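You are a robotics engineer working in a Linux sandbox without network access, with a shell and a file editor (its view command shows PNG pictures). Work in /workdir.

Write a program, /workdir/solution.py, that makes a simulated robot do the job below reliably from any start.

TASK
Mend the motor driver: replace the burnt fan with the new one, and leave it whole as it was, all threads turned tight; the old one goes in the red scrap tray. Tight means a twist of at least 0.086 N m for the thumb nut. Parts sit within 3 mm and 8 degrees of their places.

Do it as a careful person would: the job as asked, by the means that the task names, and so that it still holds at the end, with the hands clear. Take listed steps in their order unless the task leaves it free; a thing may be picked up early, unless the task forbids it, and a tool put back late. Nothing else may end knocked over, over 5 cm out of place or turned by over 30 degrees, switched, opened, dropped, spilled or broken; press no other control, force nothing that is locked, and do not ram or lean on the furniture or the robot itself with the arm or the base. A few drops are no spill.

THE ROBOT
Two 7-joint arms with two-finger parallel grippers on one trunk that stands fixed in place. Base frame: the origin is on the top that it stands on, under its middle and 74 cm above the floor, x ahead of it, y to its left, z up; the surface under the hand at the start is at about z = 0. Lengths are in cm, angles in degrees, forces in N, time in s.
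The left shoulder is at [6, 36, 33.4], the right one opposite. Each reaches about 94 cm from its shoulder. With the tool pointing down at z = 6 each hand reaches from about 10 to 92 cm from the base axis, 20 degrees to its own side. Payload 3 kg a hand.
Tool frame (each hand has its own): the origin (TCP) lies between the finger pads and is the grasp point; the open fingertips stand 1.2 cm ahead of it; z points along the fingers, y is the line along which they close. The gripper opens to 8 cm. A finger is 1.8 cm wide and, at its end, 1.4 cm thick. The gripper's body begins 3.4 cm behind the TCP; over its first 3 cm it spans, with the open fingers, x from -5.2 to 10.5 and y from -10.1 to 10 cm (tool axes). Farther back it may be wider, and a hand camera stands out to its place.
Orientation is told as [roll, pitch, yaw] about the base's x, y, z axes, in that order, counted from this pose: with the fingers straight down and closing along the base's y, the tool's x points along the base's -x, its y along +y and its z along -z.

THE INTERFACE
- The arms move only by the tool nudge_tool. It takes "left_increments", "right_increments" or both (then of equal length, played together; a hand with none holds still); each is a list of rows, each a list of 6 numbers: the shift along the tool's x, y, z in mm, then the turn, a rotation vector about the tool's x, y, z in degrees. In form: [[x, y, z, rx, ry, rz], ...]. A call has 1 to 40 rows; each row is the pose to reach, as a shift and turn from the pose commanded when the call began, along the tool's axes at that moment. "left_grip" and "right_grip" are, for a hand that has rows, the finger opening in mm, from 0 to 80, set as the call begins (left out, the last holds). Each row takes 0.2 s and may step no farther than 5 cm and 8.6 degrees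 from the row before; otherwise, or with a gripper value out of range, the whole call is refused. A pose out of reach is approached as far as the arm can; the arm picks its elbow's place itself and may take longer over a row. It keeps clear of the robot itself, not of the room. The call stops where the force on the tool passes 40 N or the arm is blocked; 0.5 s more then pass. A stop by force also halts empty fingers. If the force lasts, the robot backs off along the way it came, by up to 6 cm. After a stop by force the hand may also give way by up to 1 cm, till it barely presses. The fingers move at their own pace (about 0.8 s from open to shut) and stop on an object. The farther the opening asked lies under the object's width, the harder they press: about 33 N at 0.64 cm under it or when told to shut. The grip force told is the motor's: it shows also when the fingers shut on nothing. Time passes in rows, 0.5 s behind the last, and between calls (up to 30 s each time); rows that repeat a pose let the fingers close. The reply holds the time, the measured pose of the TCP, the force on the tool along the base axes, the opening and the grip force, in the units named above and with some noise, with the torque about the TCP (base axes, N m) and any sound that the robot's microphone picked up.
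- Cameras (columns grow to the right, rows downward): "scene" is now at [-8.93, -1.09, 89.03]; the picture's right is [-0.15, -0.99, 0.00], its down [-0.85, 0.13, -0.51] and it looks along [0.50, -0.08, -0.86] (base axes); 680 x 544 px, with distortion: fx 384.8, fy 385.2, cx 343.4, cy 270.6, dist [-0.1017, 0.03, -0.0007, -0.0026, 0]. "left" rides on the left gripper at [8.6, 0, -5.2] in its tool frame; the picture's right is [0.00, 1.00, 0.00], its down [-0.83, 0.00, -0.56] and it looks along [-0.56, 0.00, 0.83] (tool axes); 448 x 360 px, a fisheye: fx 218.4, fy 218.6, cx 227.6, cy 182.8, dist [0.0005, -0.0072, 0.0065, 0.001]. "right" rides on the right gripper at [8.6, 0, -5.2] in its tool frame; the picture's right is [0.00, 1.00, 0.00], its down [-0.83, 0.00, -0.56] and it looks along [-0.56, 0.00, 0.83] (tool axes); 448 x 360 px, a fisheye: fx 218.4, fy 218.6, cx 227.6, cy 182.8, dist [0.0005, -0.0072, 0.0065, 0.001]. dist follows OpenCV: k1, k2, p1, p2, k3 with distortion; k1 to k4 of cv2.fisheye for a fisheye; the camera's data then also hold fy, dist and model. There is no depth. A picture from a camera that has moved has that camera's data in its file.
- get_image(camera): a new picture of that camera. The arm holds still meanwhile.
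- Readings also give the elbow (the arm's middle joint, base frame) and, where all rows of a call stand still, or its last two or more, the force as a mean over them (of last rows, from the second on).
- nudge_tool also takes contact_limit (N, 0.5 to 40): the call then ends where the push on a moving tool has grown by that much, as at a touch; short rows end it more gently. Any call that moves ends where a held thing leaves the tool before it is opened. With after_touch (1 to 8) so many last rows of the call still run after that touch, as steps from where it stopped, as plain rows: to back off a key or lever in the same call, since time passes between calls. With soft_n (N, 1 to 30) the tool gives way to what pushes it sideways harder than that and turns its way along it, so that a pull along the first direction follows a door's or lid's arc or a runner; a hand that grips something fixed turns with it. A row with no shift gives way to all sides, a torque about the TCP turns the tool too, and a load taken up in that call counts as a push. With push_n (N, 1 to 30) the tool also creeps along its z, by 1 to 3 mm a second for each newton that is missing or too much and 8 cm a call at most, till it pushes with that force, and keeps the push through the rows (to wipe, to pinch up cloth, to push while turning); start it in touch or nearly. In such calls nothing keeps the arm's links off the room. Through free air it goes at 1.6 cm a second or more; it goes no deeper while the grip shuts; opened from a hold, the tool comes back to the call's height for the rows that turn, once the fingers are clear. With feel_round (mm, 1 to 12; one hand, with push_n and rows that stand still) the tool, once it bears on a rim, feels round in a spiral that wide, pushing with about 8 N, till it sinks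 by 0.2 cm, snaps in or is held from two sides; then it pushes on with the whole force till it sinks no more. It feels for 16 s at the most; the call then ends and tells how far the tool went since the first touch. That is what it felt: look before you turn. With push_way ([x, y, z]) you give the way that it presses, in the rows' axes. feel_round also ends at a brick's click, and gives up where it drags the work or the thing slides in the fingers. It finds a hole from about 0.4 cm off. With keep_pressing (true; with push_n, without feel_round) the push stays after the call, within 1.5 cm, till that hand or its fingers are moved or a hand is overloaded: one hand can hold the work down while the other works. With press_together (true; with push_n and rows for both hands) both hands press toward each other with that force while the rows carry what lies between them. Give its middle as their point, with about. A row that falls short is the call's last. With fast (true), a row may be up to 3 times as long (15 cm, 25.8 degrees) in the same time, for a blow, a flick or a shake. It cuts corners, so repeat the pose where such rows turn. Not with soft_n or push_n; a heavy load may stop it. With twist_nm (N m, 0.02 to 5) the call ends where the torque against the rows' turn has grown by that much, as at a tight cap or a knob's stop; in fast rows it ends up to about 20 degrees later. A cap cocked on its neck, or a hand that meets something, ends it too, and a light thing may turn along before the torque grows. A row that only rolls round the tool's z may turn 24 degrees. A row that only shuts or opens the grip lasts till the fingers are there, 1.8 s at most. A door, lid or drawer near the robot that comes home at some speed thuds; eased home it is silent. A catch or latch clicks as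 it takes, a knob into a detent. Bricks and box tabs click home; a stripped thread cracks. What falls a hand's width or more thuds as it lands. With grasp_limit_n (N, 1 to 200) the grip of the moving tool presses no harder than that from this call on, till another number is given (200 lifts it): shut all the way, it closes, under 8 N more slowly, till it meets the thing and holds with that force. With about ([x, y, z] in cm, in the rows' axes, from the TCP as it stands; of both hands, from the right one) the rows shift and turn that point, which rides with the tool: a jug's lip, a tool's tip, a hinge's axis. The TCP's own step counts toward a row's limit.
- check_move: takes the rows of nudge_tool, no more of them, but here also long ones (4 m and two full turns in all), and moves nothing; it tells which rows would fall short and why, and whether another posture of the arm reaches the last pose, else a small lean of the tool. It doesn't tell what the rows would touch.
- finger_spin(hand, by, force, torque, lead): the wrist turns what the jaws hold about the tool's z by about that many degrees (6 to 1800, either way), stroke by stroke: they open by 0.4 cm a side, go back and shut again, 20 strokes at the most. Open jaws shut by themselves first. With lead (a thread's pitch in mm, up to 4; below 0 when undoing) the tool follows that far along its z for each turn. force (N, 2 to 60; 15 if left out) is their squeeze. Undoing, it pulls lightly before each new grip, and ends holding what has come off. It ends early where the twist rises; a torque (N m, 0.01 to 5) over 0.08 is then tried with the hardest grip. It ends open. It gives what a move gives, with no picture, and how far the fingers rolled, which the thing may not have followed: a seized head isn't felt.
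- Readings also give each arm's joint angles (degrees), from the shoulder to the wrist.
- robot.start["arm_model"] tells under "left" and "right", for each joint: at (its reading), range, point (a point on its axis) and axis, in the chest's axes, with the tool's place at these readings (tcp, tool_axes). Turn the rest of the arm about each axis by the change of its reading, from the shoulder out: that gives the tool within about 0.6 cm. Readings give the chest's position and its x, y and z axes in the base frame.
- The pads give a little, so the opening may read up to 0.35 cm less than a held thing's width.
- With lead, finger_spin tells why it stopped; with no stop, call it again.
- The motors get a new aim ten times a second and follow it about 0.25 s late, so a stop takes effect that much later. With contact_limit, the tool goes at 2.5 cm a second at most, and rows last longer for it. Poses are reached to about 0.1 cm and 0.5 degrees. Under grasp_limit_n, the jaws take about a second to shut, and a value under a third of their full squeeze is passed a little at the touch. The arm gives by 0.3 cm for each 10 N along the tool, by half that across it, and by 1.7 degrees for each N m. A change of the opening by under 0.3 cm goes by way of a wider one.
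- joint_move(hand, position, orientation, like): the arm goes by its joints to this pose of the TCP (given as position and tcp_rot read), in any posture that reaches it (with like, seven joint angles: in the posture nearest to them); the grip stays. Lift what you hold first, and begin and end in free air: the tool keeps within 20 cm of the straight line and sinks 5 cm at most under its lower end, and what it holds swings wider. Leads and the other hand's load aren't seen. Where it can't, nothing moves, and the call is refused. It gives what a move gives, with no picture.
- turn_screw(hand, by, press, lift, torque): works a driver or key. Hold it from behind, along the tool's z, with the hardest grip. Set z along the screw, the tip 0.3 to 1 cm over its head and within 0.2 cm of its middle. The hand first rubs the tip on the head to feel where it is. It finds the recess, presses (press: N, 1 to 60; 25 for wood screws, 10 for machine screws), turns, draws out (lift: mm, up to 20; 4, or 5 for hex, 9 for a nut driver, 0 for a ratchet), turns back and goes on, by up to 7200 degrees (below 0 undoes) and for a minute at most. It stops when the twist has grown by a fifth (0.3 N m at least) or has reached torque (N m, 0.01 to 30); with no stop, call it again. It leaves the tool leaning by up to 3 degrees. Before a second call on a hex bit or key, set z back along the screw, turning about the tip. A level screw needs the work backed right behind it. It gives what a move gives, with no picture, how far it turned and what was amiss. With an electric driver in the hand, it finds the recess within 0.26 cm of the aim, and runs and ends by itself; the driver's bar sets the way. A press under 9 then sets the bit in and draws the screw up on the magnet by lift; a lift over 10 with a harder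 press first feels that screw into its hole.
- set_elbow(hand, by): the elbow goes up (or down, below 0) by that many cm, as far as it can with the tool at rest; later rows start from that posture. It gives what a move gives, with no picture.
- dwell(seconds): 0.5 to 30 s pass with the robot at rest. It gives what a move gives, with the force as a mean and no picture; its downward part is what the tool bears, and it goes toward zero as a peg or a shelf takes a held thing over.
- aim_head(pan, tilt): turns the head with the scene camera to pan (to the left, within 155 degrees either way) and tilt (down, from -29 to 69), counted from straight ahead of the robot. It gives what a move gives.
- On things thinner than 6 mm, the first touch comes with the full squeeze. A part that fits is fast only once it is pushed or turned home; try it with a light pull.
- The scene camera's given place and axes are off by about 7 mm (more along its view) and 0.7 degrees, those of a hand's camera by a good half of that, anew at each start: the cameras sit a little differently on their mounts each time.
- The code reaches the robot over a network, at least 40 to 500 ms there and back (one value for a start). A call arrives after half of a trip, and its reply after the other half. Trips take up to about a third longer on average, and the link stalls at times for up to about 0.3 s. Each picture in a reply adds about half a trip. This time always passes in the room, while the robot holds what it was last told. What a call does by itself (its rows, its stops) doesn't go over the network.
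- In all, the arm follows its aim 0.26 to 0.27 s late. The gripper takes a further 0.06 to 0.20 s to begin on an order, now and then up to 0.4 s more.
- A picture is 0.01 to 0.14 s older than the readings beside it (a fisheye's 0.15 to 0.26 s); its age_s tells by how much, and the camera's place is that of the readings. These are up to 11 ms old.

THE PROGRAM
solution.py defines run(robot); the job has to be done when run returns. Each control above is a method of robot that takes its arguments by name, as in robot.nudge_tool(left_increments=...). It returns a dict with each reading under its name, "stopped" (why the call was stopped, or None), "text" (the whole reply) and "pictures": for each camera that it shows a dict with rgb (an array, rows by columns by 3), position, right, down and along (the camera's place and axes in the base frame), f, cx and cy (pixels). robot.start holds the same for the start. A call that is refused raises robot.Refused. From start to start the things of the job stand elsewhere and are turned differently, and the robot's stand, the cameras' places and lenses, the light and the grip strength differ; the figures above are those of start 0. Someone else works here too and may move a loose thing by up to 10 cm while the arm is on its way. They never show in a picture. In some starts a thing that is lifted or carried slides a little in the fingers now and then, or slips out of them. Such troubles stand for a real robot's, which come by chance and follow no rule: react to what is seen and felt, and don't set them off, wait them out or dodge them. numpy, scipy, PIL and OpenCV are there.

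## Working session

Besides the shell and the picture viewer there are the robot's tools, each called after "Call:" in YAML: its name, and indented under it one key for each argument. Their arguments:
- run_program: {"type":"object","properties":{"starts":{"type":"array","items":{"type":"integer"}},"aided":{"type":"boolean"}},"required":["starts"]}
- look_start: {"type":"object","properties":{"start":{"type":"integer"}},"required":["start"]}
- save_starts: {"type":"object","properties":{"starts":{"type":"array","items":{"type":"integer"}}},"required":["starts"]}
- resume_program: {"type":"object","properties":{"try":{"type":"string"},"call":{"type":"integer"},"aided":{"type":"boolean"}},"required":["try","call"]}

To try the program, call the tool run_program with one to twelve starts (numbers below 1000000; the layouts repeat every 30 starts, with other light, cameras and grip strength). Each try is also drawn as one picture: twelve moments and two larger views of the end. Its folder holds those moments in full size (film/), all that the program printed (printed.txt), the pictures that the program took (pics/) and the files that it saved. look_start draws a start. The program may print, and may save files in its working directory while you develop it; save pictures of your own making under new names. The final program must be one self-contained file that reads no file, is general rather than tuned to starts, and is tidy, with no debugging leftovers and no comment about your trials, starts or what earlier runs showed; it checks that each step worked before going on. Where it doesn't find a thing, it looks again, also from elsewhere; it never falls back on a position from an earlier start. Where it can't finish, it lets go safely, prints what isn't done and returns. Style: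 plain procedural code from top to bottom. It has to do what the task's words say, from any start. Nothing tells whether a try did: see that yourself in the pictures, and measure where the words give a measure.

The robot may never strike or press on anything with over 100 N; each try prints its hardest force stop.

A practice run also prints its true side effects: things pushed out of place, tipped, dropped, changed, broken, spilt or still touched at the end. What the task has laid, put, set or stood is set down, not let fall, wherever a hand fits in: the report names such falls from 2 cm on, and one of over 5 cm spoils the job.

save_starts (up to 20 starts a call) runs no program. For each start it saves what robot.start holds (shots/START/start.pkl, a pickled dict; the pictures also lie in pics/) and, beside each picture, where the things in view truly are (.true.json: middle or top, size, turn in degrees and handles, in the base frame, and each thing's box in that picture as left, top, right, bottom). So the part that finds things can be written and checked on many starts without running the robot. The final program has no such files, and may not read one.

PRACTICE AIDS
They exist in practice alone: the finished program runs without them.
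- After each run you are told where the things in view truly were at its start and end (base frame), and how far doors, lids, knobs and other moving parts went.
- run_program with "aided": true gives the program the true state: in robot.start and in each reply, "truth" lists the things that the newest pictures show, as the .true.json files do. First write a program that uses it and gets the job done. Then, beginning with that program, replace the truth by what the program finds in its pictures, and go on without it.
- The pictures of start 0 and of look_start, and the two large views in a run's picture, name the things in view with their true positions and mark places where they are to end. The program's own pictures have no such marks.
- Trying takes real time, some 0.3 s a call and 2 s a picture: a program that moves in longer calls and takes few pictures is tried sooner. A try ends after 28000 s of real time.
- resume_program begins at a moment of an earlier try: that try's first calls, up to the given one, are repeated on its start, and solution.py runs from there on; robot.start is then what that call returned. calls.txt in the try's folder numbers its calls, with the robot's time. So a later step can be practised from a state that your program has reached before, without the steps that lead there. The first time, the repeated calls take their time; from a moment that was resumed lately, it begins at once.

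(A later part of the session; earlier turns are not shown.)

```bash
cd /workdir && cat src/3_room.py
```

```text
# ---------------------------------------------------------------- room for the hands

def block(pose, low, high, rounding=0.0):
    low, high = np.array(low, float), np.array(high, float)
    return inv(pose @ frame(*(low + high) / 2)), (high - low) / 2, rounding


def blocks_of(name, pose):
    if name == "driver":
        return [block(pose, (-6.4, -5, 0), (4.2, 10, LID)), block(pose, (-3.5, -2.5, 0), (2.5, 2.5, 5))]
    if name == "leaflet":
        return [block(pose @ frame(pitch=27.2), (0, -21, 0), (0.5, 21, 29.8), 0.5),
                block(pose, (11, -21, 0), (19.5, 21, 22), 0.5)]
    if name in TRAYS:
        x, y, z = TRAYS[name]
        return ([block(pose, (side * x - 0.25 * (1 + side), -y, 0), (side * x + 0.25 * (1 - side), y, z))
                 for side in (-1, 1)] +
                [block(pose, (-x, side * y - 0.25 * (1 + side), 0), (x, side * y + 0.25 * (1 - side), z))
                 for side in (-1, 1)])
    if name in STUDS:
        return [block(pose, (-0.3, -0.3, 0.7), (0.3, 0.3, 0.7), 0.7)]
    body = [block(pose, (-2.5, -2.5, 0), (2.5, 2.5, HEIGHT[name]))]
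    return body + [block(pose, (-3.3, -0.8, 0), (-2.5, 0.8, 1.6))] * (name in FANS)


def neck():
    return block(frame(pitch=-10), (0, 0, 0), (0, 0, 90), 4.8)


def robot_body():
    """Blocks round the robot's neck and shoulders, as wide as the robot keeps off them."""
    blocks = [neck()]
    for arm in readings["arm_model"].values():
        foot = frame(*arm["point"][0])
        blocks += [block(foot, (0, 0, 0), (0, 0, 34), 8.3), block(foot, (0, 0, 0), (0, 0, 6), 9.5),
                   block(foot, (-16, -9.3, 0), (2.5, 9.3, 3))]
    return blocks


def obstacles(*left_out):
    """Blocks round the robot's body, the things on the table and the stack."""
    blocks = robot_body()
    for name, pose in places.items():
        if name not in left_out:
            blocks += blocks_of(name, pose)
    if "driver" in places:
        blocks.append(block(places["driver"], (-2.5, -2.5, 0), (2.5, 2.5, stack_top())))
        for name, (x, y) in STUDS.items():
            top, radius = (STUD_TIP, 1.0) if name in mounted else (STUD_TIP - 0.5, 0.5)
            blocks.append(block(places["driver"], (x, y, LID), (x, y, top), radius))
    return blocks


def distances(points, blocks):
    """Each point's distance from the nearest block; negative inside one."""
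    nearest = np.full(points.shape[:-1], np.inf)
    for into, half, rounding in blocks:
        beyond = np.abs(apply(into, points)) - half
        nearest = np.minimum(nearest, norm(beyond.clip(0), axis=-1) + beyond.max(-1).clip(None, 0) - rounding)
    return nearest


def hand_points(opening):
    x, side, out, z = lattice([-0.9, 0, 0.9], [-1, 1], [0, 0.33, 0.66, 1], [-1.2, -0.6, 0, 0.8, 1.7, 2.6]).T
    fingers = np.c_[x, side * (opening / 2 + out * (1.4 + 0.24 * (z + 1.2))), z]
    body = lattice(steps(3.2, 1.6), steps(10.1, 1.2625), [3.4, 6.5, 10])
    camera = np.vstack([lattice([x], [-2.2, 0, 2.2], [low, 7.5, 10])
                        for x, low in ((-10.5, 5.5), (-8.5, 4.2), (-6.5, 3.4), (-4.5, 3.4), (5.25, 4.6))])
    wrist = np.vstack([circle(0, 0, z, 5.3, 10, LIGHT)[:, :3] for z in (12, 16, 20, 24, 28)])
    return np.vstack([fingers, body, camera, wrist])


def part_points(name):
    if name in STUDS:
        return np.vstack([circle(0, 0, z, radius, 8, LIGHT) for z, radius in ((0, 0.5), (0.5, 1), (1.4, 1))])[:, :3]
    body = lattice(steps(2.5, 0.5), steps(2.5, 0.5), [0, HEIGHT[name]])
    return np.r_[body, lattice([-3.3], [-0.8, 0.8], [0, 1.6])] if name in FANS else body


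def floor_under(points):
    """Height of what lies under each point: the table, a tray's floor, the driver's lid or the stack."""
    tops = [(places[name], x, y, TRAY_FLOOR) for name, (x, y, _) in TRAYS.items() if name in places]
    tops += [(places["driver"] @ frame(-0.8, 2.5), 5, 7.5, LID), (places["driver"], 2.5, 2.5, stack_top())]
    floor = np.zeros(points.shape[:-1])
    for pose, x, y, z in tops:
        floor[(np.abs(apply(inv(pose), points))[..., :2] < [x, y]).all(-1)] = z
    return floor


def clearance(points):
    """Height of the lowest point over the floor under it; the points lie along the last axis but one."""
    return (points[..., 2] - floor_under(points)).min(-1)


# ---------------------------------------------------------------- moving the arms

HOVER = 13.0
PARKED = {"left": frame(10, 78, 48, 90), "right": frame(42, -26, 54)}


def other(hand):
    return "right" if hand == "left" else "left"


def arm_at(hand, angles):
    """For each row of joint angles: the hand's pose, and the places and the axes of the joints."""
    arm = readings["arm_model"][hand]
    turn, spot, joints, axes = np.tile(np.eye(3), (len(angles), 1, 1)), np.array(readings["chest position"]), [], []
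    for axis, point, angle in zip(arm["axis"], arm["point"], (angles - arm["at"]).T):
        joints.append(spot + turn @ point)
        axes.append(turn @ axis)
        turn = turn @ Rotation.from_rotvec(np.outer(angle, axis), degrees=True).as_matrix()
        spot = joints[-1] - turn @ point
    poses = np.tile(np.eye(4), (len(angles), 1, 1))
    poses[:, :3, :3], poses[:, :3, 3] = turn @ np.array(arm["tool_axes"]).T * [-1, 1, -1], spot + turn @ arm["tcp"]
    return poses, np.stack(joints, 1), np.stack(axes, 1)


def forearm_room(joints, axes):
    """For each posture, the room between the forearm and the leaflet, the neck or the table."""
    middles = joints[:, 5:6] + np.linspace(0, 1, 7)[:, None] * (joints[:, 3:4] - joints[:, 5:6])
    blocks = blocks_of("leaflet", places["leaflet"]) if "leaflet" in places else []
    flanks = [distances(middles + side * axes[:, 5:6], [neck()]) - 6 for side in (-3.7, 3.7)]
    return np.min([distances(middles, blocks) - 7.5, middles[..., 2] - 12, *flanks], axis=(0, 2))


def posture(hand, pose):
    """Joint angles that reach the pose with the elbow as upright as may be; None where there are none."""
    arm = readings["arm_model"][hand]
    low, high = np.array(arm["range"]).T + np.outer([1, -1], [5, 5, 5, 1.5, 5, 5, 5])
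    x, y = pose[:2, 3] - arm["point"][0][:2]
    bearing, side = np.degrees(np.arctan2(y, x)), arm["axis"][0][2]
    angles = np.array([[side * bearing - elbow / 2, 20, elbow, 130, 0, 50, side * (bearing - yaw_of(pose))]
                       for elbow in (0, -25, 25, -50, 50)])
    for _ in range(14):
        poses, joints, axes = arm_at(hand, angles)
        turns = Rotation.from_matrix(pose[:3, :3] @ poses[:, :3, :3].transpose(0, 2, 1)).as_rotvec()
        misses = np.c_[pose[:3, 3] - poses[:, :3, 3], 30 * turns]
        slopes = np.concatenate([np.cross(axes, poses[:, None, :3, 3] - joints), 30 * axes], 2)
        slopes[:, 2] = 0
        change = slopes @ np.linalg.solve(slopes.transpose(0, 2, 1) @ slopes + 0.5 * np.eye(6), misses[..., None])
        angles = wrapped(angles + np.degrees(change[..., 0]).clip(-25, 25) - (low + high) / 2) + (low + high) / 2
    good = (norm(misses, axis=1) < 0.1) & ((low < angles) & (angles < high)).all(1)
    good &= forearm_room(joints, axes) > 1.5
    return angles[good][0] if good.any() else None


def noted(reply):
    readings.update(reply)
    return reply


def hand_pose(hand):
    return frame(*readings[hand + "_position"], *readings[hand + "_tcp_rot"][::-1])


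def finger_gap(hand):
    return readings[hand + "_finger_gap"]


def nudge(robot, hand, rows, **options):
    reply = noted(robot.nudge_tool(**{hand + "_increments": np.array(rows, float).tolist()}, **options))
    check_hold(robot)
    return reply


def set_grip(robot, hand, opening):
    nudge(robot, hand, np.zeros((2, 6)), **{hand + "_grip": 10.0 * opening})


def rows_to(hand, goal, step):
    change = inv(hand_pose(hand)) @ goal
    shift, turn = np.array([change[:3, 3], Rotation.from_matrix(change[:3, :3]).as_rotvec(degrees=True)]) * [-1, 1, -1]
    count = int(np.clip(np.ceil(max(norm(shift) / step, norm(turn) / 6)), 1, 40))
    return np.outer(np.arange(1, count + 1) / count, np.r_[10 * shift, turn])


def can_glide(robot, hand, goal):
    reply = robot.check_move(**{hand + "_increments": rows_to(hand, goal, 5).tolist()})
    return "every row is in reach" in reply["text"]


def glide(robot, hand, goal, step=0.5, touch=6.0):
    """Move a short way in a straight line; tells whether the hand got there without a touch."""
    if nudge(robot, hand, rows_to(hand, goal, step), contact_limit=touch)["stopped"]:
        return False
    if norm((hand_pose(hand) - goal)[:3, 3]) > 0.7:
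        raise Setback(f"the {hand} arm falls short")
    return True


def rise(robot, hand, z):
    """Lift the hand to this height; by the joints, if the straight way comes too near the robot's body."""
    goal = at_height(hand_pose(hand), z)
    if hand_pose(hand)[2, 3] < z - 0.3:
        touched = nudge(robot, hand, rows_to(hand, goal, 0.5), contact_limit=15)["stopped"]
        if not touched and hand_pose(hand)[2, 3] < z - 0.7:
            swing(robot, hand, goal, readings[hand + "_joint angles"])


def swing(robot, hand, goal, angles):
    """Go to goal by the joints; tells whether the robot took the order."""
    orientation = Rotation.from_matrix(goal[:3, :3]).as_euler("xyz", degrees=True)
    try:
        noted(robot.joint_move(hand=hand, position=goal[:3, 3].tolist(), orientation=orientation.tolist(),
                               like=[float(angle) for angle in angles]))
    except robot.Refused:
        return False
    check_hold(robot)
    if norm(hand_pose(hand)[:3, 3] - goal[:3, 3]) > 1:
        raise Setback(f"the {hand} arm was stopped on its way")
    return True


def check_hold(robot):
    """Notice a part that has left the fingers, and note where that was."""
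    if held and finger_gap(held["hand"]) < WIDTH[held["name"]] - 0.6:
        name, hand = held["name"], held["hand"]
        leads[name] = hand_pose(hand) @ held["pose"]
        held.clear()
        set_grip(robot, hand, WIDTH[name] + 0.6)
        raise Setback(f"the {name} has slipped out of the fingers")


def sweeps_clear(hand, begin, end):
    """Whether hand, load and forearm keep off everything while the joints turn from begin to end."""
    points = hand_points(finger_gap(hand))
    if held and held["hand"] == hand:
        points = np.r_[points, apply(held["pose"], part_points(held["name"]))]
    blocks = obstacles() + [block(hand_pose(other(hand)), (-10, -9, 0), (5, 9, 32), 3)]
    count = 3 + int(np.abs(end - begin).max() / 3)
    poses, joints, axes = arm_at(hand, np.linspace(begin, end, count))
    swept = np.array([apply(passed, points) for passed in poses])
    room = np.minimum(np.minimum(distances(swept, blocks), swept[..., 2]).min(1), forearm_room(joints, axes))
    return room[-1] > 0 and room.min() > min(1.5, room[0] - 0.2, room[-1] - 0.2)


def waypoints(hand, goal):
    """Pairs of pose and posture: the goal, poses above both ends, and poses over the middle of the table."""
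    ends = (goal, hand_pose(hand))
    poses = [goal] + [at_height(end, z) for end in ends for z in (15, 19, 25, 34) if z > end[2, 3] + 1]
    poses += [frame(x, y, z, yaw_of(end)) for x, y, z in lattice([24, 34], [-16, 0, 16], [16, 34]) for end in ends]
    for pose in poses:
        angles = posture(hand, pose)
        if angles is not None:
            yield pose, angles


def route(hand, goal, refused):
    """The quickest clear way to goal as pairs of pose and posture, without the refused legs; None if there is none."""
    begin, end = np.array(readings[hand + "_joint angles"]), posture(hand, goal)

    def is_open(a, b):
        return not any(np.allclose([a, b], leg, atol=1.5) for leg in refused) and sweeps_clear(hand, a, b)

    def effort(a, b):
        return 30 + norm(a - b)

    if end is None:
        return None
    if is_open(begin, end):
        return [(goal, end)]
    stops = [*waypoints(hand, goal), (None, begin)]
    queue, reached = [(0, 0, [-1])], set()
    while queue:
        _, spent, way = heapq.heappop(queue)
        here = stops[way[-1]][1]
        if way[-1] in reached or (len(way) > 1 and not is_open(stops[way[-2]][1], here)):
            continue
        if way[-1] == 0:
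            return [stops[index] for index in way[1:]]
        reached.add(way[-1])
        for index, (_, angles) in enumerate(stops[:-1]):
            total = spent + effort(here, angles)
            heapq.heappush(queue, (total + effort(angles, end) * (index > 0), total, way + [index]))
    return None


def off_body(pose):
    """The pose, shifted a little away from the nearest of the robot's neck and shoulders."""
    columns = [np.zeros(2)] + [arm["point"][0][:2] for arm in readings["arm_model"].values()]
    away = min((pose[:2, 3] - column for column in columns), key=norm)
    return frame(*4 * away / norm(away)) @ pose


def travelled(robot, hand, goal):
    """Bring the hand to goal along a way that is clear; tells whether there was one.

    The arm goes by its joints. Close to its body the robot refuses that, so there the last bit is a straight one.
    """
    refused = []
    for end in (goal, off_body(goal)) * 4:
        way = route(hand, end, refused)
        if way is None and end is goal:
            break
        for pose, angles in way or []:
            if not swing(robot, hand, pose, angles):
                refused.append([readings[hand + "_joint angles"], angles])
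                break
            if pose is end:
                return end is goal or (can_glide(robot, hand, goal) and glide(robot, hand, goal))
    return False


def travel(robot, hand, goal):
    if not travelled(robot, hand, goal):
        raise Setback(f"the {hand} hand has no clear way")


def settle(robot, hand, goal):
    """Repeat a short move until the hand stands over goal to within a third of a millimetre."""
    for attempt in range(8):
        swing(robot, hand, raised(goal, 0.15 * (attempt % 2)), readings[hand + "_joint angles"])
        if apart(hand_pose(hand), goal) < 0.03 + 0.003 * attempt:
            return


def park(robot, hand):
    if norm(hand_pose(hand)[:3, 3] - PARKED[hand][:3, 3]) > 2:
        rise(robot, hand, HOVER)
        travel(robot, hand, PARKED[hand])
```

```bash
cd /workdir && cat src/5_job.py
```

```text
# ---------------------------------------------------------------- handling the parts

def level_grip(name):
    """The hand's pose on an upright part, with the fingertips just above the part's underside."""
    return frame(z=1.7 if name in FANS else 1.45 if name in STUDS else 1.4)


def grips(name, pose):
    """Ways to take a part from above: cost, the hand's pose in the part's frame, and the opening to come with."""
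    nut, core = name in STUDS, HEIGHT[name] - (1.0 if name in FANS else 0.45)
    depth, points = level_grip(name)[2, 3] - core, hand_points(WIDTH[name] + 0.6)
    leeway = 0.45 if nut else HEIGHT[name] + 0.85 - core - depth   # by how much the grip may be less deep
    leans = range(-180, 180, 5 if tilt_of(pose) > 20 else 15)
    for yaw, lean in itertools.product(range(0, 360, 15 if nut else 90), leans):
        if tilt_of(pose @ frame(yaw=yaw, pitch=lean)) > 38:
            continue
        beside_plug = name in FANS and yaw % 180 != 0
        left_over = max(0, lean - 53, -lean - 35)   # the tilt that the part will keep when it is set down
        onto_plug = name in FANS and left_over > 30 and frame(yaw=yaw, pitch=lean)[0, 2] > 0.01
        effort = abs(lean) / 7.5 + left_over / 2.5 + 2 * beside_plug + 6 * onto_plug + 0.3 * (not nut and yaw != 0)
        for along, off_pad in itertools.product((-2, 2) if beside_plug else (0,), (0, -0.45, 0.45) if nut else (0,)):
            deep = frame(z=core, yaw=yaw) @ frame(x=along, pitch=lean) @ frame(x=off_pad, z=depth)
            least = max(0, -0.03 - clearance(apply(pose @ deep, points))) / (pose @ deep)[2, 2]
            for back in np.arange(least, leeway, 0.27):
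                grip, cost = deep @ frame(z=back), effort + 2 * abs(off_pad) + (8 if nut else 1.5) * back
                if distances(apply(grip, points), blocks_of(name, frame())).min() > 0.15:
                    yield cost, grip, WIDTH[name] + 1.2
                    yield cost + 0.5, grip, WIDTH[name] + 0.6


def fit_to_mount(name, hand, grip):
    """Whether a part that is held with this grip can go on the studs."""
    return hand == "left" and tilt_of(grip) < 6 and (name in STUDS or reaches(hand, seat(name) @ grip))


def hand_room(goal, opening, blocks):
    """The room that the open hand has round itself at this pose."""
    points = apply(goal, hand_points(opening))
    return distances(points, blocks).min() if clearance(points) > -0.1 else -1


def best_grip(name, refused):
    """Hand, grip and opening for a part that lies free; a grip with which it can go on the studs is preferred."""
    pose, blocks, options = places[name], obstacles(name), []
    mountable = [yaw for yaw in (0, 90, 180, 270) if fit_to_mount(name, "left", frame(yaw=yaw) @ level_grip(name))]
    for cost, grip, opening in grips(name, pose):
        room = hand_room(pose @ grip, opening, blocks)
        if room > 0.1:
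            cost += 4 * max(0, 0.8 - room) + abs(yaw_of(pose @ grip)) / 900
            direct = tilt_of(grip) < 6 and (name in STUDS or round(yaw_of(grip)) % 360 in mountable)
            options += [(cost + 6 * (not direct), "left", grip, opening), (cost + 9, "right", grip, opening)]
    unreachable = list(refused)
    for _, hand, grip, opening in sorted(options, key=lambda option: option[0]):
        goal = pose @ grip
        if any(arm == hand and turn_between(goal, tried) < 7 and apart(goal, tried) < 2 for arm, tried in unreachable):
            continue
        if reaches(hand, goal) and hand_room(hover_over(goal), opening, blocks) > 0.8:
            return hand, grip, opening
        unreachable.append((hand, goal))
    raise Setback(f"no hand reaches the {name}")


def reaches(hand, goal):
    """Whether the arm reaches this pose, and the one above it, with its elbow in the same place."""
    low = posture(hand, goal)
    high = None if low is None else posture(hand, hover_over(goal))
    return high is not None and abs(high[2] - low[2]) < 30


def hover_over(goal):
    return at_height(goal, max(HOVER, goal[2, 3] + 3.5))


def take_hold(hand, name, pose, grip):
    """Note the part, last seen at pose, as held; the fingers have centred it and turned it square."""
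    off = inv(hand_pose(hand)) @ pose @ grip
    inside = frame(off[0, 3], 0, off[2, 3], pitch=pitch_of(off)) @ inv(grip)
    held.update(name=name, hand=hand, pose=inside @ frame(yaw=yaw_of(grip) * (name in STUDS)), refused=[])


def follow_slide(pic):
    """Measure anew how the held part sits between the fingers, if its top is turned to the camera."""
    tool, shape = hand_pose(held["hand"]), shape_in(pic, held["name"])
    known = tool @ held["pose"]
    if apply(inv(known), pic["place"][:3, 3])[2] < HEIGHT[held["name"]] + 1.5:
        return
    spots = apply(tool, lattice(steps(1.6, 0.1), [0], steps(0.8, 0.1)) + held["pose"][:3, 3])
    turns = [unshifted(tool @ frame(pitch=pitch) @ held["pose"]) for pitch in steps(32, 4)]
    starts = [known] + [best_pose(pic, shape, spots, choice, 0.1) for choice in ([unshifted(known)], turns)]
    poses = [fitted(pic, shape, start, (0.3, 0.2, 0.2, 1, 3, 3), (3, 2, 1.5)) for start in starts]
    doubts = [min(0.07 * norm((pose - known)[:3, 3]) + 0.014 * turn_between(pose, known), 0.28) for pose in poses]
    pose = poses[np.argmax([score(pic, shape, pose) - doubt for pose, doubt in zip(poses, doubts)])]
    if turn_between(pose, known) < 2.5:
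        pose = fitted(pic, shape, frame(*pose[:3, 3]) @ unshifted(known), (0.2, 0.2, 0.2, 0, 0, 0), (2, 1.5))
    if score(pic, shape, pose) > 0.35:
        held["pose"] = inv(tool) @ pose


def carrying_to(pose):
    """The hand's pose that brings the held part to this pose."""
    return pose @ inv(held["pose"])


def close_on(robot, hand, name, pose, grip):
    set_grip(robot, hand, 0)
    if not -0.35 < finger_gap(hand) - WIDTH[name] < 0.15:
        set_grip(robot, hand, min(finger_gap(hand) + 1.2, 8))
        raise Setback(f"the fingers missed the {name}")
    take_hold(hand, name, pose, grip)


def hover_for_grip(robot, name):
    """Bring a hand over the free part, and make sure from there of the part's place and of the grip."""
    refused, examined = [], False
    for _ in range(12):
        if name not in places:
            search(robot, name)
            examined = True
        if is_on_studs(name):
            raise Setback(f"the {name} is on the studs")
        hand, grip, opening = best_grip(name, refused)
        if hand not in calibrated:
            calibrate(robot, hand)
        park(robot, other(hand))
        goal = places[name] @ grip
        if not travelled(robot, hand, hover_over(goal)):
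            refused.append((hand, goal))
            continue
        set_grip(robot, hand, opening)
        pic = picture(robot, hand)
        for tray in TRAYS.keys() & places.keys():
            if apart(places[tray], goal) < 16:
                tray_seen(pic, tray)
        seen = is_plain(name) and recognised(pic, name)
        if is_plain(name) and not seen and not examined:
            leads[name] = places.pop(name)
            continue
        choice, grip, opening = best_grip(name, refused)
        goal = places[name] @ grip
        if choice == hand and apart(goal, hand_pose(hand)) < 1.5 and turn_between(goal, hand_pose(hand)) < 8:
            if can_glide(robot, hand, goal):
                return hand, grip, opening, seen
            refused.append((hand, goal))
    raise Setback(f"no hand gets over the {name}")


def pick_up(robot, name):
    hand, grip, opening, seen = hover_for_grip(robot, name)
    pose = leads[name] = places.pop(name)
    if abs(finger_gap(hand) - opening) > 0.3:
        set_grip(robot, hand, opening)
    settle(robot, hand, hover_over(pose @ grip))
    if not glide(robot, hand, raised(pose @ grip, HEIGHT[name] + 0.8)):
        raise Setback(f"the hand met something over the {name}")
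    if seen and tilt_of(grip) < 6:
        pic = picture(robot, hand)
        close = fitted(pic, shape_in(pic, name), pose)
        if score(pic, shape_in(pic, name), close) < 0.45 or apart(close, pose) > 0.5:
            raise Setback(f"the {name} has been moved")
        pose = pose @ frame(*(inv(pose) @ close)[:2, 3]) if name in STUDS else close
    settle(robot, hand, raised(pose @ grip, HEIGHT[name] + 0.3))
    if not glide(robot, hand, pose @ grip, 0.3, 4) and hand_pose(hand)[2, 3] > (pose @ grip)[2, 3] + 0.3:
        raise Setback(f"the fingers met something beside the {name}")
    close_on(robot, hand, name, pose, grip)
    if not glide(robot, hand, hover_over(hand_pose(hand)), touch=12):
        let_go(robot)
        raise Setback(f"the {name} is caught")


def most_upright(name):
    """The held part's pose on the table's origin: as upright as may be with the hand off the table."""
    grip, points = inv(held["pose"]), hand_points(WIDTH[name] + 1.2)
    for turn in sorted(range(-180, 180, 2), key=abs):
        pose = unshifted(grip @ frame(pitch=turn) @ held["pose"])
        heights = apply(pose @ grip, points)[:, 2]
        lift = max(-apply(pose, part_points(name))[:, 2].min(), 0.15 - heights[points[:, 2] < 3].min())
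        if heights.min() + lift > 0.14:
            break
    return frame(*-centre_of(name, pose)[:2], lift) @ pose


def in_scrap_tray(name, pose):
    return (np.abs(apply(inv(places["scrap tray"]) @ pose, part_points(name))) < (*TRAYS["scrap tray"][:2], 6)).all()


def resting_places(name):
    """Poses at which the held part could be set down, each with the room to keep round it; the best come first."""
    here, lying, body = hand_pose(held["hand"]) @ held["pose"], most_upright(name), robot_body()
    if name == "burnt fan" and tilt_of(lying) < 1:
        tray, spots = places["scrap tray"], lattice(steps(2, 1), steps(2, 1), [TRAY_FLOOR], range(0, 360, 30))
        poses = [tray @ frame(*spot) @ lying for spot in spots]
        costs = [apart(pose, tray) + turn_between(pose, here) / 100
                 + 2 * max(0, 2.5 - hand_room(carrying_to(pose), WIDTH[name], body)) for pose in poses]
        for index in np.argsort(costs):
            yield poses[index], 0.6
    spots = lattice(np.arange(8, 60, 2), np.arange(-36, 46, 2), [0])
    room = WIDTH[name] / 2 + 2 + 3 * (tilt_of(lying) > 1)
    spots = spots[(distances(spots + [0, 0, 0.5], obstacles()) > room) & (floor_under(spots) == 0)]
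    options = [(spot, yaw) for spot in spots for yaw in range(0, 360, 45)]
    poses = [frame(*spot, yaw_of(places["driver"]) + yaw) @ lying for spot, yaw in options]
    costs = [apart(pose, places["driver"]) + 0.3 * apart(pose, here) + turn_between(pose, here) / 15
             + max(0, 22 - pose[0, 3]) + yaw % 90 / 10 for pose, (_, yaw) in zip(poses, options)]
    for margin, index in itertools.product((1.5, 0.6), np.argsort(costs)):
        yield poses[index], margin


def resting_place(name):
    """The best place where the held part can be set down and, unless it is scrap, be picked up by the left hand."""
    blocks = obstacles()

    def is_handy(hand, goal, margin):
        return is_easy(hand, goal) and hand_room(goal, WIDTH[name] + 1.2, blocks) > margin and reaches(hand, goal)

    for pose, margin in resting_places(name):
        if any(apart(pose, tried) < near and turn_between(pose, tried) < turn for tried, near, turn in held["refused"]):
            continue
        again = [frame(*pose[:3, 3], yaw_of(pose) + yaw) @ level_grip(name) for yaw in (0, 180)]
        if (distances(apply(pose, part_points(name)), blocks).min() > margin
                and is_handy(held["hand"], carrying_to(pose), margin)
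                and (in_scrap_tray(name, pose) or any(is_handy("left", goal, margin) for goal in again))):
            return pose
    raise Setback(f"there is no room for the {name}")


def is_easy(hand, goal):
    """Whether the arm is neither folded up nor stretched out at this pose."""
    return 31 < apart(goal @ frame(z=10), frame(*readings["arm_model"][hand]["point"][0])) < 78


def hover_for_rest(robot):
    """Carry the held part over a place that is seen to be free for it; no place is tried twice."""
    name, hand = held["name"], held["hand"]
    for _ in range(10):
        pose = resting_place(name)
        held["refused"].append((pose, 2.5, 20))
        if not (travelled(robot, hand, hover_over(carrying_to(pose))) and can_glide(robot, hand, carrying_to(pose))):
            continue
        pic = picture(robot, hand)
        follow_slide(pic)
        if in_scrap_tray(name, pose):
            before = places["scrap tray"]
            if not tray_seen(pic, "scrap tray"):
                survey_again(robot, ["scrap tray"])
            elif apart(before, places["scrap tray"]) < 1.5:
                return places["scrap tray"] @ inv(before) @ pose
        elif is_bare(pic, pose):
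            return pose
        else:
            held["refused"].append((pose, WIDTH[name] + 1, 360))
    raise Setback(f"no free place is reached with the {name}")


def let_go(robot):
    name, hand = held["name"], held["hand"]
    leads[name] = hand_pose(hand) @ held["pose"]
    held.clear()
    set_grip(robot, hand, WIDTH[name] + 1)
    rise(robot, hand, hover_over(hand_pose(hand))[2, 3])


def put_down(robot):
    """Set the held part down as upright as the grip allows: the burnt fan in the scrap tray, any other on the table."""
    name, hand = held["name"], held["hand"]
    pose = hover_for_rest(robot)
    for height in (3.2 if in_scrap_tray(name, pose) else 2, 0.5):
        clear = glide(robot, hand, raised(carrying_to(pose), height), touch=4)
        if height > 1 or not clear:
            follow_slide(picture(robot, hand))
        if not clear and hand_pose(hand)[2, 3] > carrying_to(pose)[2, 3] + 0.4:
            held["refused"].append((pose, WIDTH[name] + 1, 360))
            raise Setback(f"the {name} met something on its way down")
    if clear:
        glide(robot, hand, raised(carrying_to(pose), -0.6), 0.08, 2.5)
    let_go(robot)
    if tilt_of(pose) < 1:
        places[name] = pose
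        if not recognised(picture(robot, hand), name):
            del places[name]


# ---------------------------------------------------------------- the steps of the job

def reach_onto_stack(robot, name, goal):
    """Bring the open fingers round a part that sits on the driver."""
    set_grip(robot, "left", WIDTH[name] + 1.2)
    travel(robot, "left", at_height(goal, HOVER))
    if not glide(robot, "left", raised(goal, HEIGHT[name] + 0.3)):
        raise Setback(f"the hand met something over the {name}")
    settle(robot, "left", raised(goal, HEIGHT[name] + 0.3))
    if not glide(robot, "left", goal, 0.3, 4):
        raise Setback(f"the fingers met something beside the {name}")


def grip_nut(robot, name):
    set_grip(robot, "left", 0)
    if abs(finger_gap("left") - WIDTH[name]) > 0.3:
        raise Setback(f"the fingers missed the {name}")


def roll_hand(robot, by, step, **options):
    """Roll the left hand clockwise about its own axis; gives the reason if that ended early."""
    count = int(abs(by) / step) + 1
    return nudge(robot, "left", np.outer(np.arange(1, count + 1) / count, [0, 0, 0, 0, 0, by]), **options)["stopped"]


def spin(robot, way, **options):
    """Turn the nut between the fingers by half turns, clockwise for way 1; gives the reason why that ended."""
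    start = hand_pose("left")
    for _ in range(26):
        before = hand_pose("left")
        reason = noted(robot.finger_spin(hand="left", by=180 * way, lead=10 * PITCH * way, **options))["stopped"]
        if reason:
            return reason
        # Half a turn mirrors the hand in the stud's axis, so the stud stands midway between the two places.
        start[:2, 3] = (before[:2, 3] + hand_pose("left")[:2, 3]) / 2
        start[2, 3] = max(start[2, 3] - way * PITCH / 2, stack_top() + 1.35)
        roll_hand(robot, -180 * way, 23)
        swing(robot, "left", start, readings["left_joint angles"])
    return "it turns without end"


def unscrew(robot, name):
    reach_onto_stack(robot, name, seat(name) @ level_grip(name) @ frame(yaw=180))
    grip_nut(robot, name)
    reason = spin(robot, -1, force=35)
    if "come off" not in reason:
        raise Setback(f"the {name} doesn't come off: {reason}")
    take_hold("left", name, hand_pose("left") @ inv(level_grip(name)), level_grip(name))


def lift_off(robot, name):
    """Take the top part of the stack in the left hand and draw it off the studs."""
    if name in STUDS:
        unscrew(robot, name)
    else:
        reach_onto_stack(robot, name, seat(name) @ level_grip(name))
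        close_on(robot, "left", name, seat(name), level_grip(name))
    if not glide(robot, "left", carrying_to(at_height(hand_pose("left") @ held["pose"], STUD_TIP + 1.5)), 0.3, 12):
        raise Setback(f"the {name} sticks on the studs")
    mounted.remove(name)


def is_put_away(name):
    if name == "burnt fan":
        return in_scrap_tray(name, places[name])
    return is_plain(name) and places[name][2, 3] < 0.3


def take_off(robot, name):
    """Take a part off the driver and put it away."""
    if name in mounted and sits_right(robot, name):
        lift_off(robot, name)
    for _ in range(6):
        if not held:
            if name not in places:
                search(robot, name)
            if is_put_away(name):
                return
            pick_up(robot, name)
        put_down(robot)
    raise Setback(f"the {name} doesn't stay where it is put")


def press(robot, rows, force, **options):
    """Let the hand creep straight down till it pushes with this force; gives the held part's height."""
    down = hand_pose("left")[2, :3] * [1, -1, 1]
    nudge(robot, "left", np.zeros((rows, 6)), push_n=force, push_way=down.tolist(), **options)
    return (hand_pose("left") @ held["pose"])[2, 3]


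def over_studs(name, height):
    """The hand's pose that holds the part this high over the tips of the studs."""
    return carrying_to(at_height(seat(name), STUD_TIP + height))


def fetch(robot, name):
    """Bring the part over the studs in the left hand, in a grip with which it can go on them; gives the view there."""
    for _ in range(6):
        if not held:
            pick_up(robot, name)
        if fit_to_mount(name, held["hand"], inv(held["pose"])) and travelled(robot, "left", over_studs(name, 1.85)):
            pic = picture(robot, "left")
            follow_slide(pic)
            if fit_to_mount(name, "left", inv(held["pose"])):
                return pic
        put_down(robot)
    raise Setback(f"the {name} can't be gripped the right way")


def slip_over_studs(robot, name):
    """Fetch the part and lower it over the studs: a plate down to its seat, a nut to the start of its thread."""
    pic = fetch(robot, name)
    if score(pic, SHAPES["driver"], fitted(pic, SHAPES["driver"], places["driver"])) < 0.45:
        measure_driver(robot)
        travel(robot, "left", over_studs(name, 1.85))
        follow_slide(picture(robot, "left"))
    settle(robot, "left", over_studs(name, 0.25))
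    bottom = STUD_TIP - 0.25 if name in STUDS else SEAT[name] + 0.12
    height = press(robot, 6 + int(3.5 * (STUD_TIP - SEAT[name])), 4)
    if height > STUD_TIP - 0.2:
        height = press(robot, 3, 5, feel_round=3)
    for _ in range(2):
        if bottom < height < STUD_TIP - 0.2:
            height = press(robot, 15, 8)
    if height > bottom:
        glide(robot, "left", at_height(hand_pose("left"), HOVER), 0.3, 15)
        measure_driver(robot)
        raise Setback(f"the {name} doesn't go down on the studs")
    mounted.append(name)


def tighten(robot, name):
    """Run the nut down its thread, and turn it on slowly till it bears the full twist."""
    held.clear()
    reason = spin(robot, 1, force=20, torque=SNUG)
    if "twist" not in reason:
        raise Setback(f"the {name} doesn't turn tight: {reason}")
    roll_hand(robot, wrapped(yaw_of(hand_pose("left")) - yaw_of(places["driver"]) + 90) - 90, 23)
    grip_nut(robot, name)
    reason = roll_hand(robot, 78, 2, twist_nm=TIGHT) or ""
    set_grip(robot, "left", WIDTH[name] + 1.2)
    if "torque grew" not in reason:
        raise Setback(f"the {name} doesn't bear the twist")
    rise(robot, "left", HOVER)


def put_on(robot, name):
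    """Fix a part in its place on the driver."""
    if name not in mounted or not sits_right(robot, name):
        slip_over_studs(robot, name)
    elif name in STUDS:
        reach_onto_stack(robot, name, raised(seat(name) @ level_grip(name), 0.2))
        grip_nut(robot, name)
    if name in STUDS:
        tighten(robot, name)
    elif held:
        let_go(robot)
    if not sits_right(robot, name):
        raise Setback(f"the {name} doesn't sit right")


def leave(robot, name):
    """Take the hands out of the work."""
    for hand in PARKED:
        park(robot, hand)


JOB = [(locate, "driver"),
       *((take_off, name) for name in ("near nut", "far nut", "guard", "filter", "burnt fan")),
       *((put_on, name) for name in ("new fan", "filter", "guard", "far nut", "near nut")),
       (leave, "driver")]


def back_off(robot):
    """Lift the hands out of the work; only a part that is free stays in the fingers."""
    if held and held["name"] in mounted:
        held.clear()
    for hand in PARKED:
        if hand_pose(hand)[2, 3] < HOVER - 0.3:
            if held.get("hand") != hand and readings[hand + "_finger_force"] > 3:
                set_grip(robot, hand, min(finger_gap(hand) + 1.2, 8))
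            rise(robot, hand, HOVER)


def carried_out(robot, step, name):
    """Do a step of the job, beginning it again after each setback; tells whether it got done."""
    for attempt in range(7):
        try:
            if attempt:
                back_off(robot)
            step(robot, name)
            return True
        except Setback as setback:
            print(f"Setback: {setback}.")
    return False


def give_up(robot, name):
    """Set down what is held, if need be straight below the hand."""
    if held:
        try:
            put_down(robot)
        except Setback:
            if held:
                glide(robot, held["hand"], at_height(hand_pose(held["hand"]), 0), touch=3)
                let_go(robot)
    leave(robot, name)


def run(robot):
    noted(robot.start)
    mounted[:] = ["burnt fan", "filter", "guard", *STUDS]
    first_look(robot)
    for index, (step, name) in enumerate(JOB):
        if not carried_out(robot, step, name):
            carried_out(robot, give_up, name)
            print("Not done:", ", ".join(f"{step.__name__} the {name}".replace("_", " ") for step, name in JOB[index:]))
            return
    print("The driver is mended.")
```

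```bash
cd /workdir && cat src/4_look.py
```

```text
# ---------------------------------------------------------------- looking for things

OVERVIEW = frame(4.6, 3, HOVER)
TABLE = (np.array([2, -50]), np.array([62, 52]))
BENCH = (np.array([-8, -52]), np.array([66, 78]))


def picture(robot, camera):
    noted(robot.dwell(seconds=0.5))
    check_hold(robot)
    pic = robot.get_image(camera=camera)["pictures"][camera]
    return prepared(pic, (given_place(pic) if camera == "scene" else hand_pose(camera)) @ cameras[camera])


def table_spots(step, area=TABLE):
    return lattice(*(np.arange(low, high, step) for low, high in zip(*area)), [0])


def has_colours(pic, name, pose):
    """Whether the middle and the rim of the top face have the colours of this part."""
    top = HEIGHT[name]
    middle = circle(0, 0, top, 0.6 if name in STUDS else 0.8, 16, LIGHT)[:, :3]
    rim = np.tile(np.r_[lattice([-2.3, 2.3], [-1.45, 1.45], [top]), lattice([-1.45, 1.45], [-2.3, 2.3], [top])], (2, 1))
    middle, rim = np.median(np.nan_to_num(colours(pic, np.array([middle, rim]), pose)), axis=1)
    if name == "new fan":
        return middle[2] > 0.75 and rim @ LIGHT < 0.7 * (middle @ LIGHT)
    if name == "burnt fan":
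        return middle @ YELLOW > 0.1 and middle[2] < 0.75 and rim @ YELLOW < 0.3
    if name == "filter":
        return rim[2] > 0.7 and middle[0] < 0.8 * rim[0]
    return (rim if name == "guard" else middle) @ YELLOW > 0.3


def in_sight(pic, name, spots):
    """The spots, set on what lies under them, where the part would have room and would show."""
    spots = np.c_[spots[:, :2], floor_under(spots)]
    blocks = obstacles(name, *TRAYS)
    tops = spots + [0, 0, HEIGHT[name]]
    eye = pic["place"][:3, 3]
    rays = (eye - tops) / norm(eye - tops, axis=1)[:, None]
    middle = np.array([pic["cx"], pic["cy"]])
    good = (rays @ pic["place"][:3, 2] < -0.5) & (distances(tops, blocks) > 0.6)
    good &= (np.abs(pixels(pic, apply(inv(pic["place"]), tops)) - middle) < 0.95 * middle).all(1)
    for reach in (1.5, 3, 5, 7, 9, 12, 15, 18, 22, 26):
        good[good] = (distances(tops[good] + reach * rays[good], blocks) > 0) | (norm(eye - tops[good], axis=1) < reach)
    return spots[good]


def likeliest(pic, name, spots, step):
    """The pose at one of the spots where the picture is most like the upright part, and its score."""
    spots = in_sight(pic, name, spots)
    if len(spots) == 0:
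        return None, 0
    return found(pic, shape_in(pic, name), spots, [0] if name in STUDS else range(-45, 45, 10), step)


def spotted(pic, name, spots, step):
    """The pose of a part that stands upright at one of the spots, or None."""
    pose, value = likeliest(pic, name, spots, step)
    if value < 0.5 or not has_colours(pic, name, pose):
        return None
    return with_plug([pic], name, pose) if name in FANS else like(pose, places.get(name, places["driver"]))


def like(pose, model):
    """The square part's pose, turned in quarter turns to lie most like model."""
    return min((pose @ frame(yaw=yaw) for yaw in (0, 90, 180, 270)), key=lambda option: turn_between(option, model))


def recognised(pic, name):
    """Bring a part's place up to date from a close picture; tells whether it was seen."""
    for half, step in ((1.5, 0.15), (13, 0.25)):
        pose = spotted(pic, name, around(places[name], half, step), step)
        if pose is not None:
            places[name] = pose
            return True
    return False


def tray_seen(pic, name):
    """Bring a tray's place up to date from a close picture; tells whether it was seen."""
    pose, value = found(pic, SHAPES[name], around(places[name], 1, 0.25), yaw_of(places[name]) + steps(3, 3), 0.25)
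    if value > 0.3:
        places[name] = pose
    return value > 0.3


def survey(pic, names):
    """Find the large things in a picture of the scene camera; gives those that don't show."""
    guard = rectangle(0, 0, 8.8, 2.5, 2.5, 12, YELLOW / 0.4, (0.9, 0))
    searches = {"driver": (range(-24, 25, 8), 0.6), "leaflet": (range(-40, 41, 5), 1.0),
                "scrap tray": (range(-90, 90, 10), 1.0), "spares tray": (range(-45, 45, 10), 1.0)}
    missing = []
    for name in names:
        yaws, step = searches[name]
        shape = np.r_[SHAPES[name], guard] if name == "driver" else SHAPES[name]
        spots = table_spots(step)
        if name == "spares tray":
            spots = spots[distances(spots, obstacles(name, *SEAT)) > 4]
        pose, value = found(pic, shape, spots, yaws, step)
        if value > 0.45:
            places[name] = pose
        else:
            missing.append(name)
    return missing


def scene_pictures(robot):
    """Pictures of the scene camera from several sides, with the arms out of the way."""
    pan, tilt = readings["head pan, tilt"]
    park(robot, "right")
    park(robot, "left")
    yield picture(robot, "scene")
    for turn in (-25, 25, 0):
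        noted(robot.aim_head(pan=pan + turn, tilt=tilt))
        yield picture(robot, "scene")


def survey_again(robot, names):
    for pic in scene_pictures(robot):
        names = survey(pic, names)
        if not names:
            return
    raise Setback("the " + " and the ".join(names) + " can't be found")


def lookouts(robot):
    """Pictures that cover the table: from the head, and then from the left hand."""
    yield from scene_pictures(robot)
    for x, y, yaw in ((42, 24, 0), (40, 0, 0), (32, -24, 0), (28, -22, -150), (28, 0, -180), (36, 26, -180)):
        if travelled(robot, "left", frame(x, y, 30, yaw)):
            yield picture(robot, "left")


def resting_scores(pics, name, poses, gap):
    """How well each pose fits all pictures but the worst, and how well it rests on what is under it."""
    values = np.sort([solid_scores(pic, SOLIDS[name], poses, gap) for pic in pics], 0)[len(pics) > 2:].mean(0)
    points = SOLIDS[name][:, :3] @ poses[:, :3, :3].transpose(0, 2, 1) + poses[:, None, :3, 3]
    return values - np.minimum(0.4 * np.abs(clearance(points)), 0.15)


def fallen_pose(pics, name, middle, reach, tilts):
    """Breed the best pose from random ones with these tilts that lie within reach of middle; gives its score too."""
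    chance, centre, blocks = np.random.default_rng(0), np.array([0, 0, HEIGHT[name] / 2]), obstacles(name)
    count, coarse = len(tilts), 0.4 if name in STUDS else 0.6
    turns = Rotation.from_euler("ZY", np.c_[chance.uniform(0, 360, count), tilts], degrees=True).as_matrix()
    spots = middle + chance.uniform(-reach, reach, (count, 3))
    floors = floor_under(spots + chance.uniform(-0.5, 0.5, (count, 3)) * WIDTH[name])
    spots[:, 2] = floors - (turns[:, 2] @ (SOLIDS[name][:, :3] - centre).T).min(1)
    for gap, kept in zip(np.geomspace(coarse, 0.1, 8), (300, 150, 60, 40, 20, 10, 5, 1)):
        poses = np.tile(np.eye(4), (len(spots), 1, 1))
        poses[:, :3, :3], poses[:, :3, 3] = turns, spots - turns @ centre
        values = np.concatenate([resting_scores(pics, name, batch, gap)
                                 for batch in np.array_split(poses, 1 + len(poses) // 2000)])
        values[distances(spots + [0, 0, 0.4], blocks) < 0.2] = -1
        parents = np.repeat(np.argsort(-values)[:kept], 10 + 300 // kept)
        varied = np.r_[False, parents[1:] == parents[:-1]][:, None]
        spots = spots[parents] + varied * chance.normal(0, 0.6 * gap, (len(parents), 3))
        changes = varied * chance.normal(0, 12 * gap / coarse, (len(parents), 3))
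        turns = Rotation.from_rotvec(changes, degrees=True).as_matrix() @ turns[parents]
    return poses[values.argmax()], values.max()


def settled(pics, name, pose):
    """The true one of the poses that share this outline, made level if it nearly is."""
    centre, below = centre_of(name, pose), frame(z=-HEIGHT[name] / 2)
    if name in STUDS:
        if abs(tilt_of(pose) - 90) > 73:
            return frame(*centre, pitch=180 * shows_boss(pics, centre)) @ below
        return frame(*centre, np.degrees(np.arctan2(pose[1, 2], pose[0, 2])), tilt_of(pose)) @ below
    sides = [pose, pose @ frame(z=HEIGHT[name], roll=180)]
    pose = max(sides, key=lambda side: label_light(pics, side)) if name == "new fan" else min(sides, key=tilt_of)
    if abs(tilt_of(pose) - 90) > 84:
        pose = frame(*centre, yaw_of(pose), 180 * (tilt_of(pose) > 90)) @ below
    return with_plug(pics, name, pose) if name in FANS else like(pose, places["driver"])


def is_plain(name):
    """Whether the part stands upright on the table, in a tray or on the driver."""
    return tilt_of(places[name]) < 0.1 and abs(clearance(places[name][None, :3, 3])) < 0.3


def views_round(robot, spot):
    """Pictures of a spot from up to four sides, taken by the hand that gets round it better."""
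    height = max(HOVER + 1, floor_under(spot[None])[0] + 9)
    poses = [frame(*spot[:2], height, yaw) @ frame(1.5) for yaw in (0, 180, 90, -90, 45, -135, 135, -45)]
    counts = {hand: sum(posture(hand, pose) is not None for pose in poses) for hand in PARKED}
    hand, pics = "left" if counts["left"] >= min(4, counts["right"]) else "right", []
    if hand not in calibrated:
        calibrate(robot, hand)
    park(robot, other(hand))
    for pose in poses:
        if len(pics) < 4 and travelled(robot, hand, pose):
            pics.append(picture(robot, hand))
    return pics


def examine(robot, name, spot, reach):
    """Find out how a part lies within reach of a spot; tells whether it is there."""
    pics = views_round(robot, spot)
    if len(pics) < 2:
        return False
    if sum(is_seated(pic, name) for pic in pics) > 1:
        places[name] = seat(name)
        return True
    tilts = np.tile(np.r_[0:180:10, [0, 180] * 5], 200 + 12 * reach**2)
    pose, value = fallen_pose(pics, name, spot, reach, tilts)
    centre = centre_of(name, pose)
    if value > 0.25 and norm((centre - spot)[:2]) > 4:
        pics = max(views_round(robot, centre), pics, key=len)
    pose, value = max((fallen_pose(pics, name, centre, 1.5, np.abs(side - tilts[:3000] / 2)) for side in (0, 180)),
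                      key=lambda result: result[1])
    if value > 0.42:
        places[name] = settled(pics, name, pose)
    return value > 0.42


def search(robot, name):
    """Find a part that has gone missing: first where it was last, then all over the table."""
    if name in leads and examine(robot, name, leads[name][:3, 3], 11):
        return
    spots = table_spots(0.35, BENCH)
    spots = spots[floor_under(spots) <= LID]
    for pic in lookouts(robot):
        pose, value = likeliest(pic, name, spots, 0.35)
        if value > 0.4:
            if examine(robot, name, pose[:3, 3], 4):
                return
            spots = spots[norm((spots - pose[:3, 3])[:, :2], axis=1) > 4]
    raise Setback(f"the {name} can't be found")


def calibrate(robot, hand):
    """Look at the driver from several sides, and fit both its place and the camera's true seat."""
    side = -1 if hand == "left" else 1
    shape = stack_shape() if len(mounted) == 5 else SHAPES["driver"]
    start, pics, edges = places["driver"], [], []
    park(robot, other(hand))
    for yaw, ahead, z in ((0, 4.6, 19), (0, 0, 13), (90, 2, 13), (180, 0, 13), (180, 4.6, 14), (0, 4.6, 14)):
        if not travelled(robot, hand, start @ frame(yaw=side * yaw) @ frame(ahead, 0, z)):
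            continue
        pic = picture(robot, hand)
        if not pics:
            start = found(pic, SHAPES["driver"], around(start, 11, 0.3), yaw_of(start) + steps(6, 3), 0.3)[0]
        spots = lattice(steps(2, 0.1), steps(2, 0.1), steps(1.4, 0.2)) + start[:3, 3]
        pose = fitted(pic, shape, found(pic, shape, spots, [yaw_of(start)], 0.1)[0], (0.5, 0.5, 0.5, 2, 1, 1), (3, 2))
        if score(pic, shape, pose) > 0.55:
            pics.append(pic)
            edges.append(edges_near(pic, shape, inv(pic["place"]) @ pose, 1.5))
    if len(pics) < 3:
        raise Setback(f"the {hand} camera doesn't see the driver")

    def seen_at(x, pic):
        return inv(pic["place"] @ frame(*x[3:])) @ start @ frame(x[0], x[1], 0, x[2])

    spread = np.array([1, 1, 2, 0.4, 0.4, 0.7, 0.5, 0.5, 0.5])
    x = solved(pics, edges, seen_at, solved(pics, edges, seen_at, np.zeros(9), spread, 5), spread, 0.5)
    x = solved(pics, [edges_near(pic, shape, seen_at(x, pic), 1.5) for pic in pics], seen_at, x, spread, 0.4)
    cameras[hand] = cameras[hand] @ frame(*x[3:])
    driver = start @ frame(x[0], x[1], 0, x[2])
    travel(robot, hand, driver @ OVERVIEW)
    calibrated[hand] = lid_print(picture(robot, hand), driver)
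    return driver


def measure_driver(robot):
    """Bring the driver's place up to date; gives the picture that shows its lid and its stack."""
    park(robot, "right")
    for _ in range(4):
        before = places["driver"]
        travel(robot, "left", before @ OVERVIEW)
        pic = picture(robot, "left")
        pose = aligned_by_lid(pic, before)
        if pose is None:
            pose, value = found(pic, SHAPES["driver"], around(before, 11, 0.3), yaw_of(before) + steps(30, 3), 0.3)
            if value > 0.4:
                places["driver"] = pose
            else:
                survey_again(robot, ["driver"])
            continue
        places["driver"] = pose
        if apart(pose, before) < 0.4:
            return pic
    raise Setback("the driver's place can't be measured")


def is_seated(pic, name):
    """Whether the picture shows this part on top of the stack: flat on its seat or, a nut, anywhere up its stud."""
    shape = shape_in(pic, name)
    heights, least, turn = ((0, 0.25, 0.5, 0.75), 0.55, 0) if name in STUDS else ((0,), 0.4, 3)
    for start in (raised(seat(name), height) for height in heights):
        pose = fitted(pic, shape, start, (0.2, 0.2, 0.3, turn, turn, turn), (3, 2, 1.5))
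        if (score(pic, shape, pose) > least and has_colours(pic, name, pose)
                and norm((pose - start)[:3, 3]) < 0.28 and turn_between(pose, start) < 4):
            return True
    return False


def is_on_studs(name):
    """Whether a part that was taken to lie free is in fact on the studs; if so, it is noted as mounted."""
    off = inv(seat(name)) @ places[name]
    square = tilt_of(off) < 15 if name in STUDS else turn_between(off, frame()) < 4
    if square and apart(off, frame()) < 0.28 and abs(off[2, 3]) < (1.1 if name in STUDS else 0.28):
        mounted.append(name)
        del places[name]
    return name in mounted


def sits_right(robot, name):
    """Whether a part that was taken to be mounted is so; if not, it is found and noted as lying free."""
    if is_seated(measure_driver(robot), name):
        return True
    mounted.remove(name)
    leads[name] = seat(name)
    search(robot, name)
    return is_on_studs(name)


def is_bare(pic, pose):
    """Whether nothing lies on the table where the held part and the fingers beside it are to come down."""
    name, hand, image = held["name"], held["hand"], pic["image"].copy()
    fingers = hand_points(finger_gap(hand))
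    hiding = np.r_[apply(held["pose"], part_points(name) * 1.1), fingers[fingers[:, 2] < 3] * 1.1]
    hidden = pixels(pic, apply(inv(pic["place"]) @ hand_pose(hand), hiding))
    cv2.fillConvexPoly(image, cv2.convexHull(hidden.astype(np.int32)), (np.nan,) * 3)
    xs, ys = steps(WIDTH[name] / 2 + 0.5, 0.25), steps(WIDTH[name] / 2 + 2, 0.25)
    patch = colours(dict(pic, image=image), lattice(xs, ys, [0]).reshape(len(xs), len(ys), 3),
                    frame(*centre_of(name, pose)[:2], 0, yaw_of(pose @ inv(held["pose"]))))
    jumps = np.abs(patch[2:, 2:] - patch[:-2, 2:]).max(2) + np.abs(patch[2:, 2:] - patch[2:, :-2]).max(2)
    return (jumps > 0.3).mean() < 0.04 and (np.abs(patch @ BLUE) > 0.25).mean() < 0.4


def first_look(robot):
    """Note the cameras' seats, and the things that the first picture shows."""
    pictures = robot.start["pictures"]
    cameras.update({hand: inv(hand_pose(hand)) @ given_place(pictures[hand]) for hand in PARKED}, scene=frame())
    pic = prepared(pictures["scene"], given_place(pictures["scene"]))
    if "driver" not in survey(pic, ["driver", "leaflet", *TRAYS]):
        fan = spotted(pic, "new fan", table_spots(0.4), 0.4)
        if fan is not None:
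            places["new fan"] = fan


def locate(robot, name):
    """Find the large things that have not shown yet, and calibrate the cameras on the driver."""
    for hand in PARKED:
        rise(robot, hand, 38)
    missing = [thing for thing in (name, "leaflet", "scrap tray") if thing not in places]
    if missing:
        survey_again(robot, missing)
    driver = calibrate(robot, "left")
    error = frame(*(driver[:3, 3] - places[name][:3, 3]))
    if apart(error, frame()) < 4:
        head = given_place(robot.start["pictures"]["scene"])
        cameras["scene"] = inv(head) @ error @ head
        places.update({thing: error @ pose for thing, pose in places.items()})
    places[name] = driver
```

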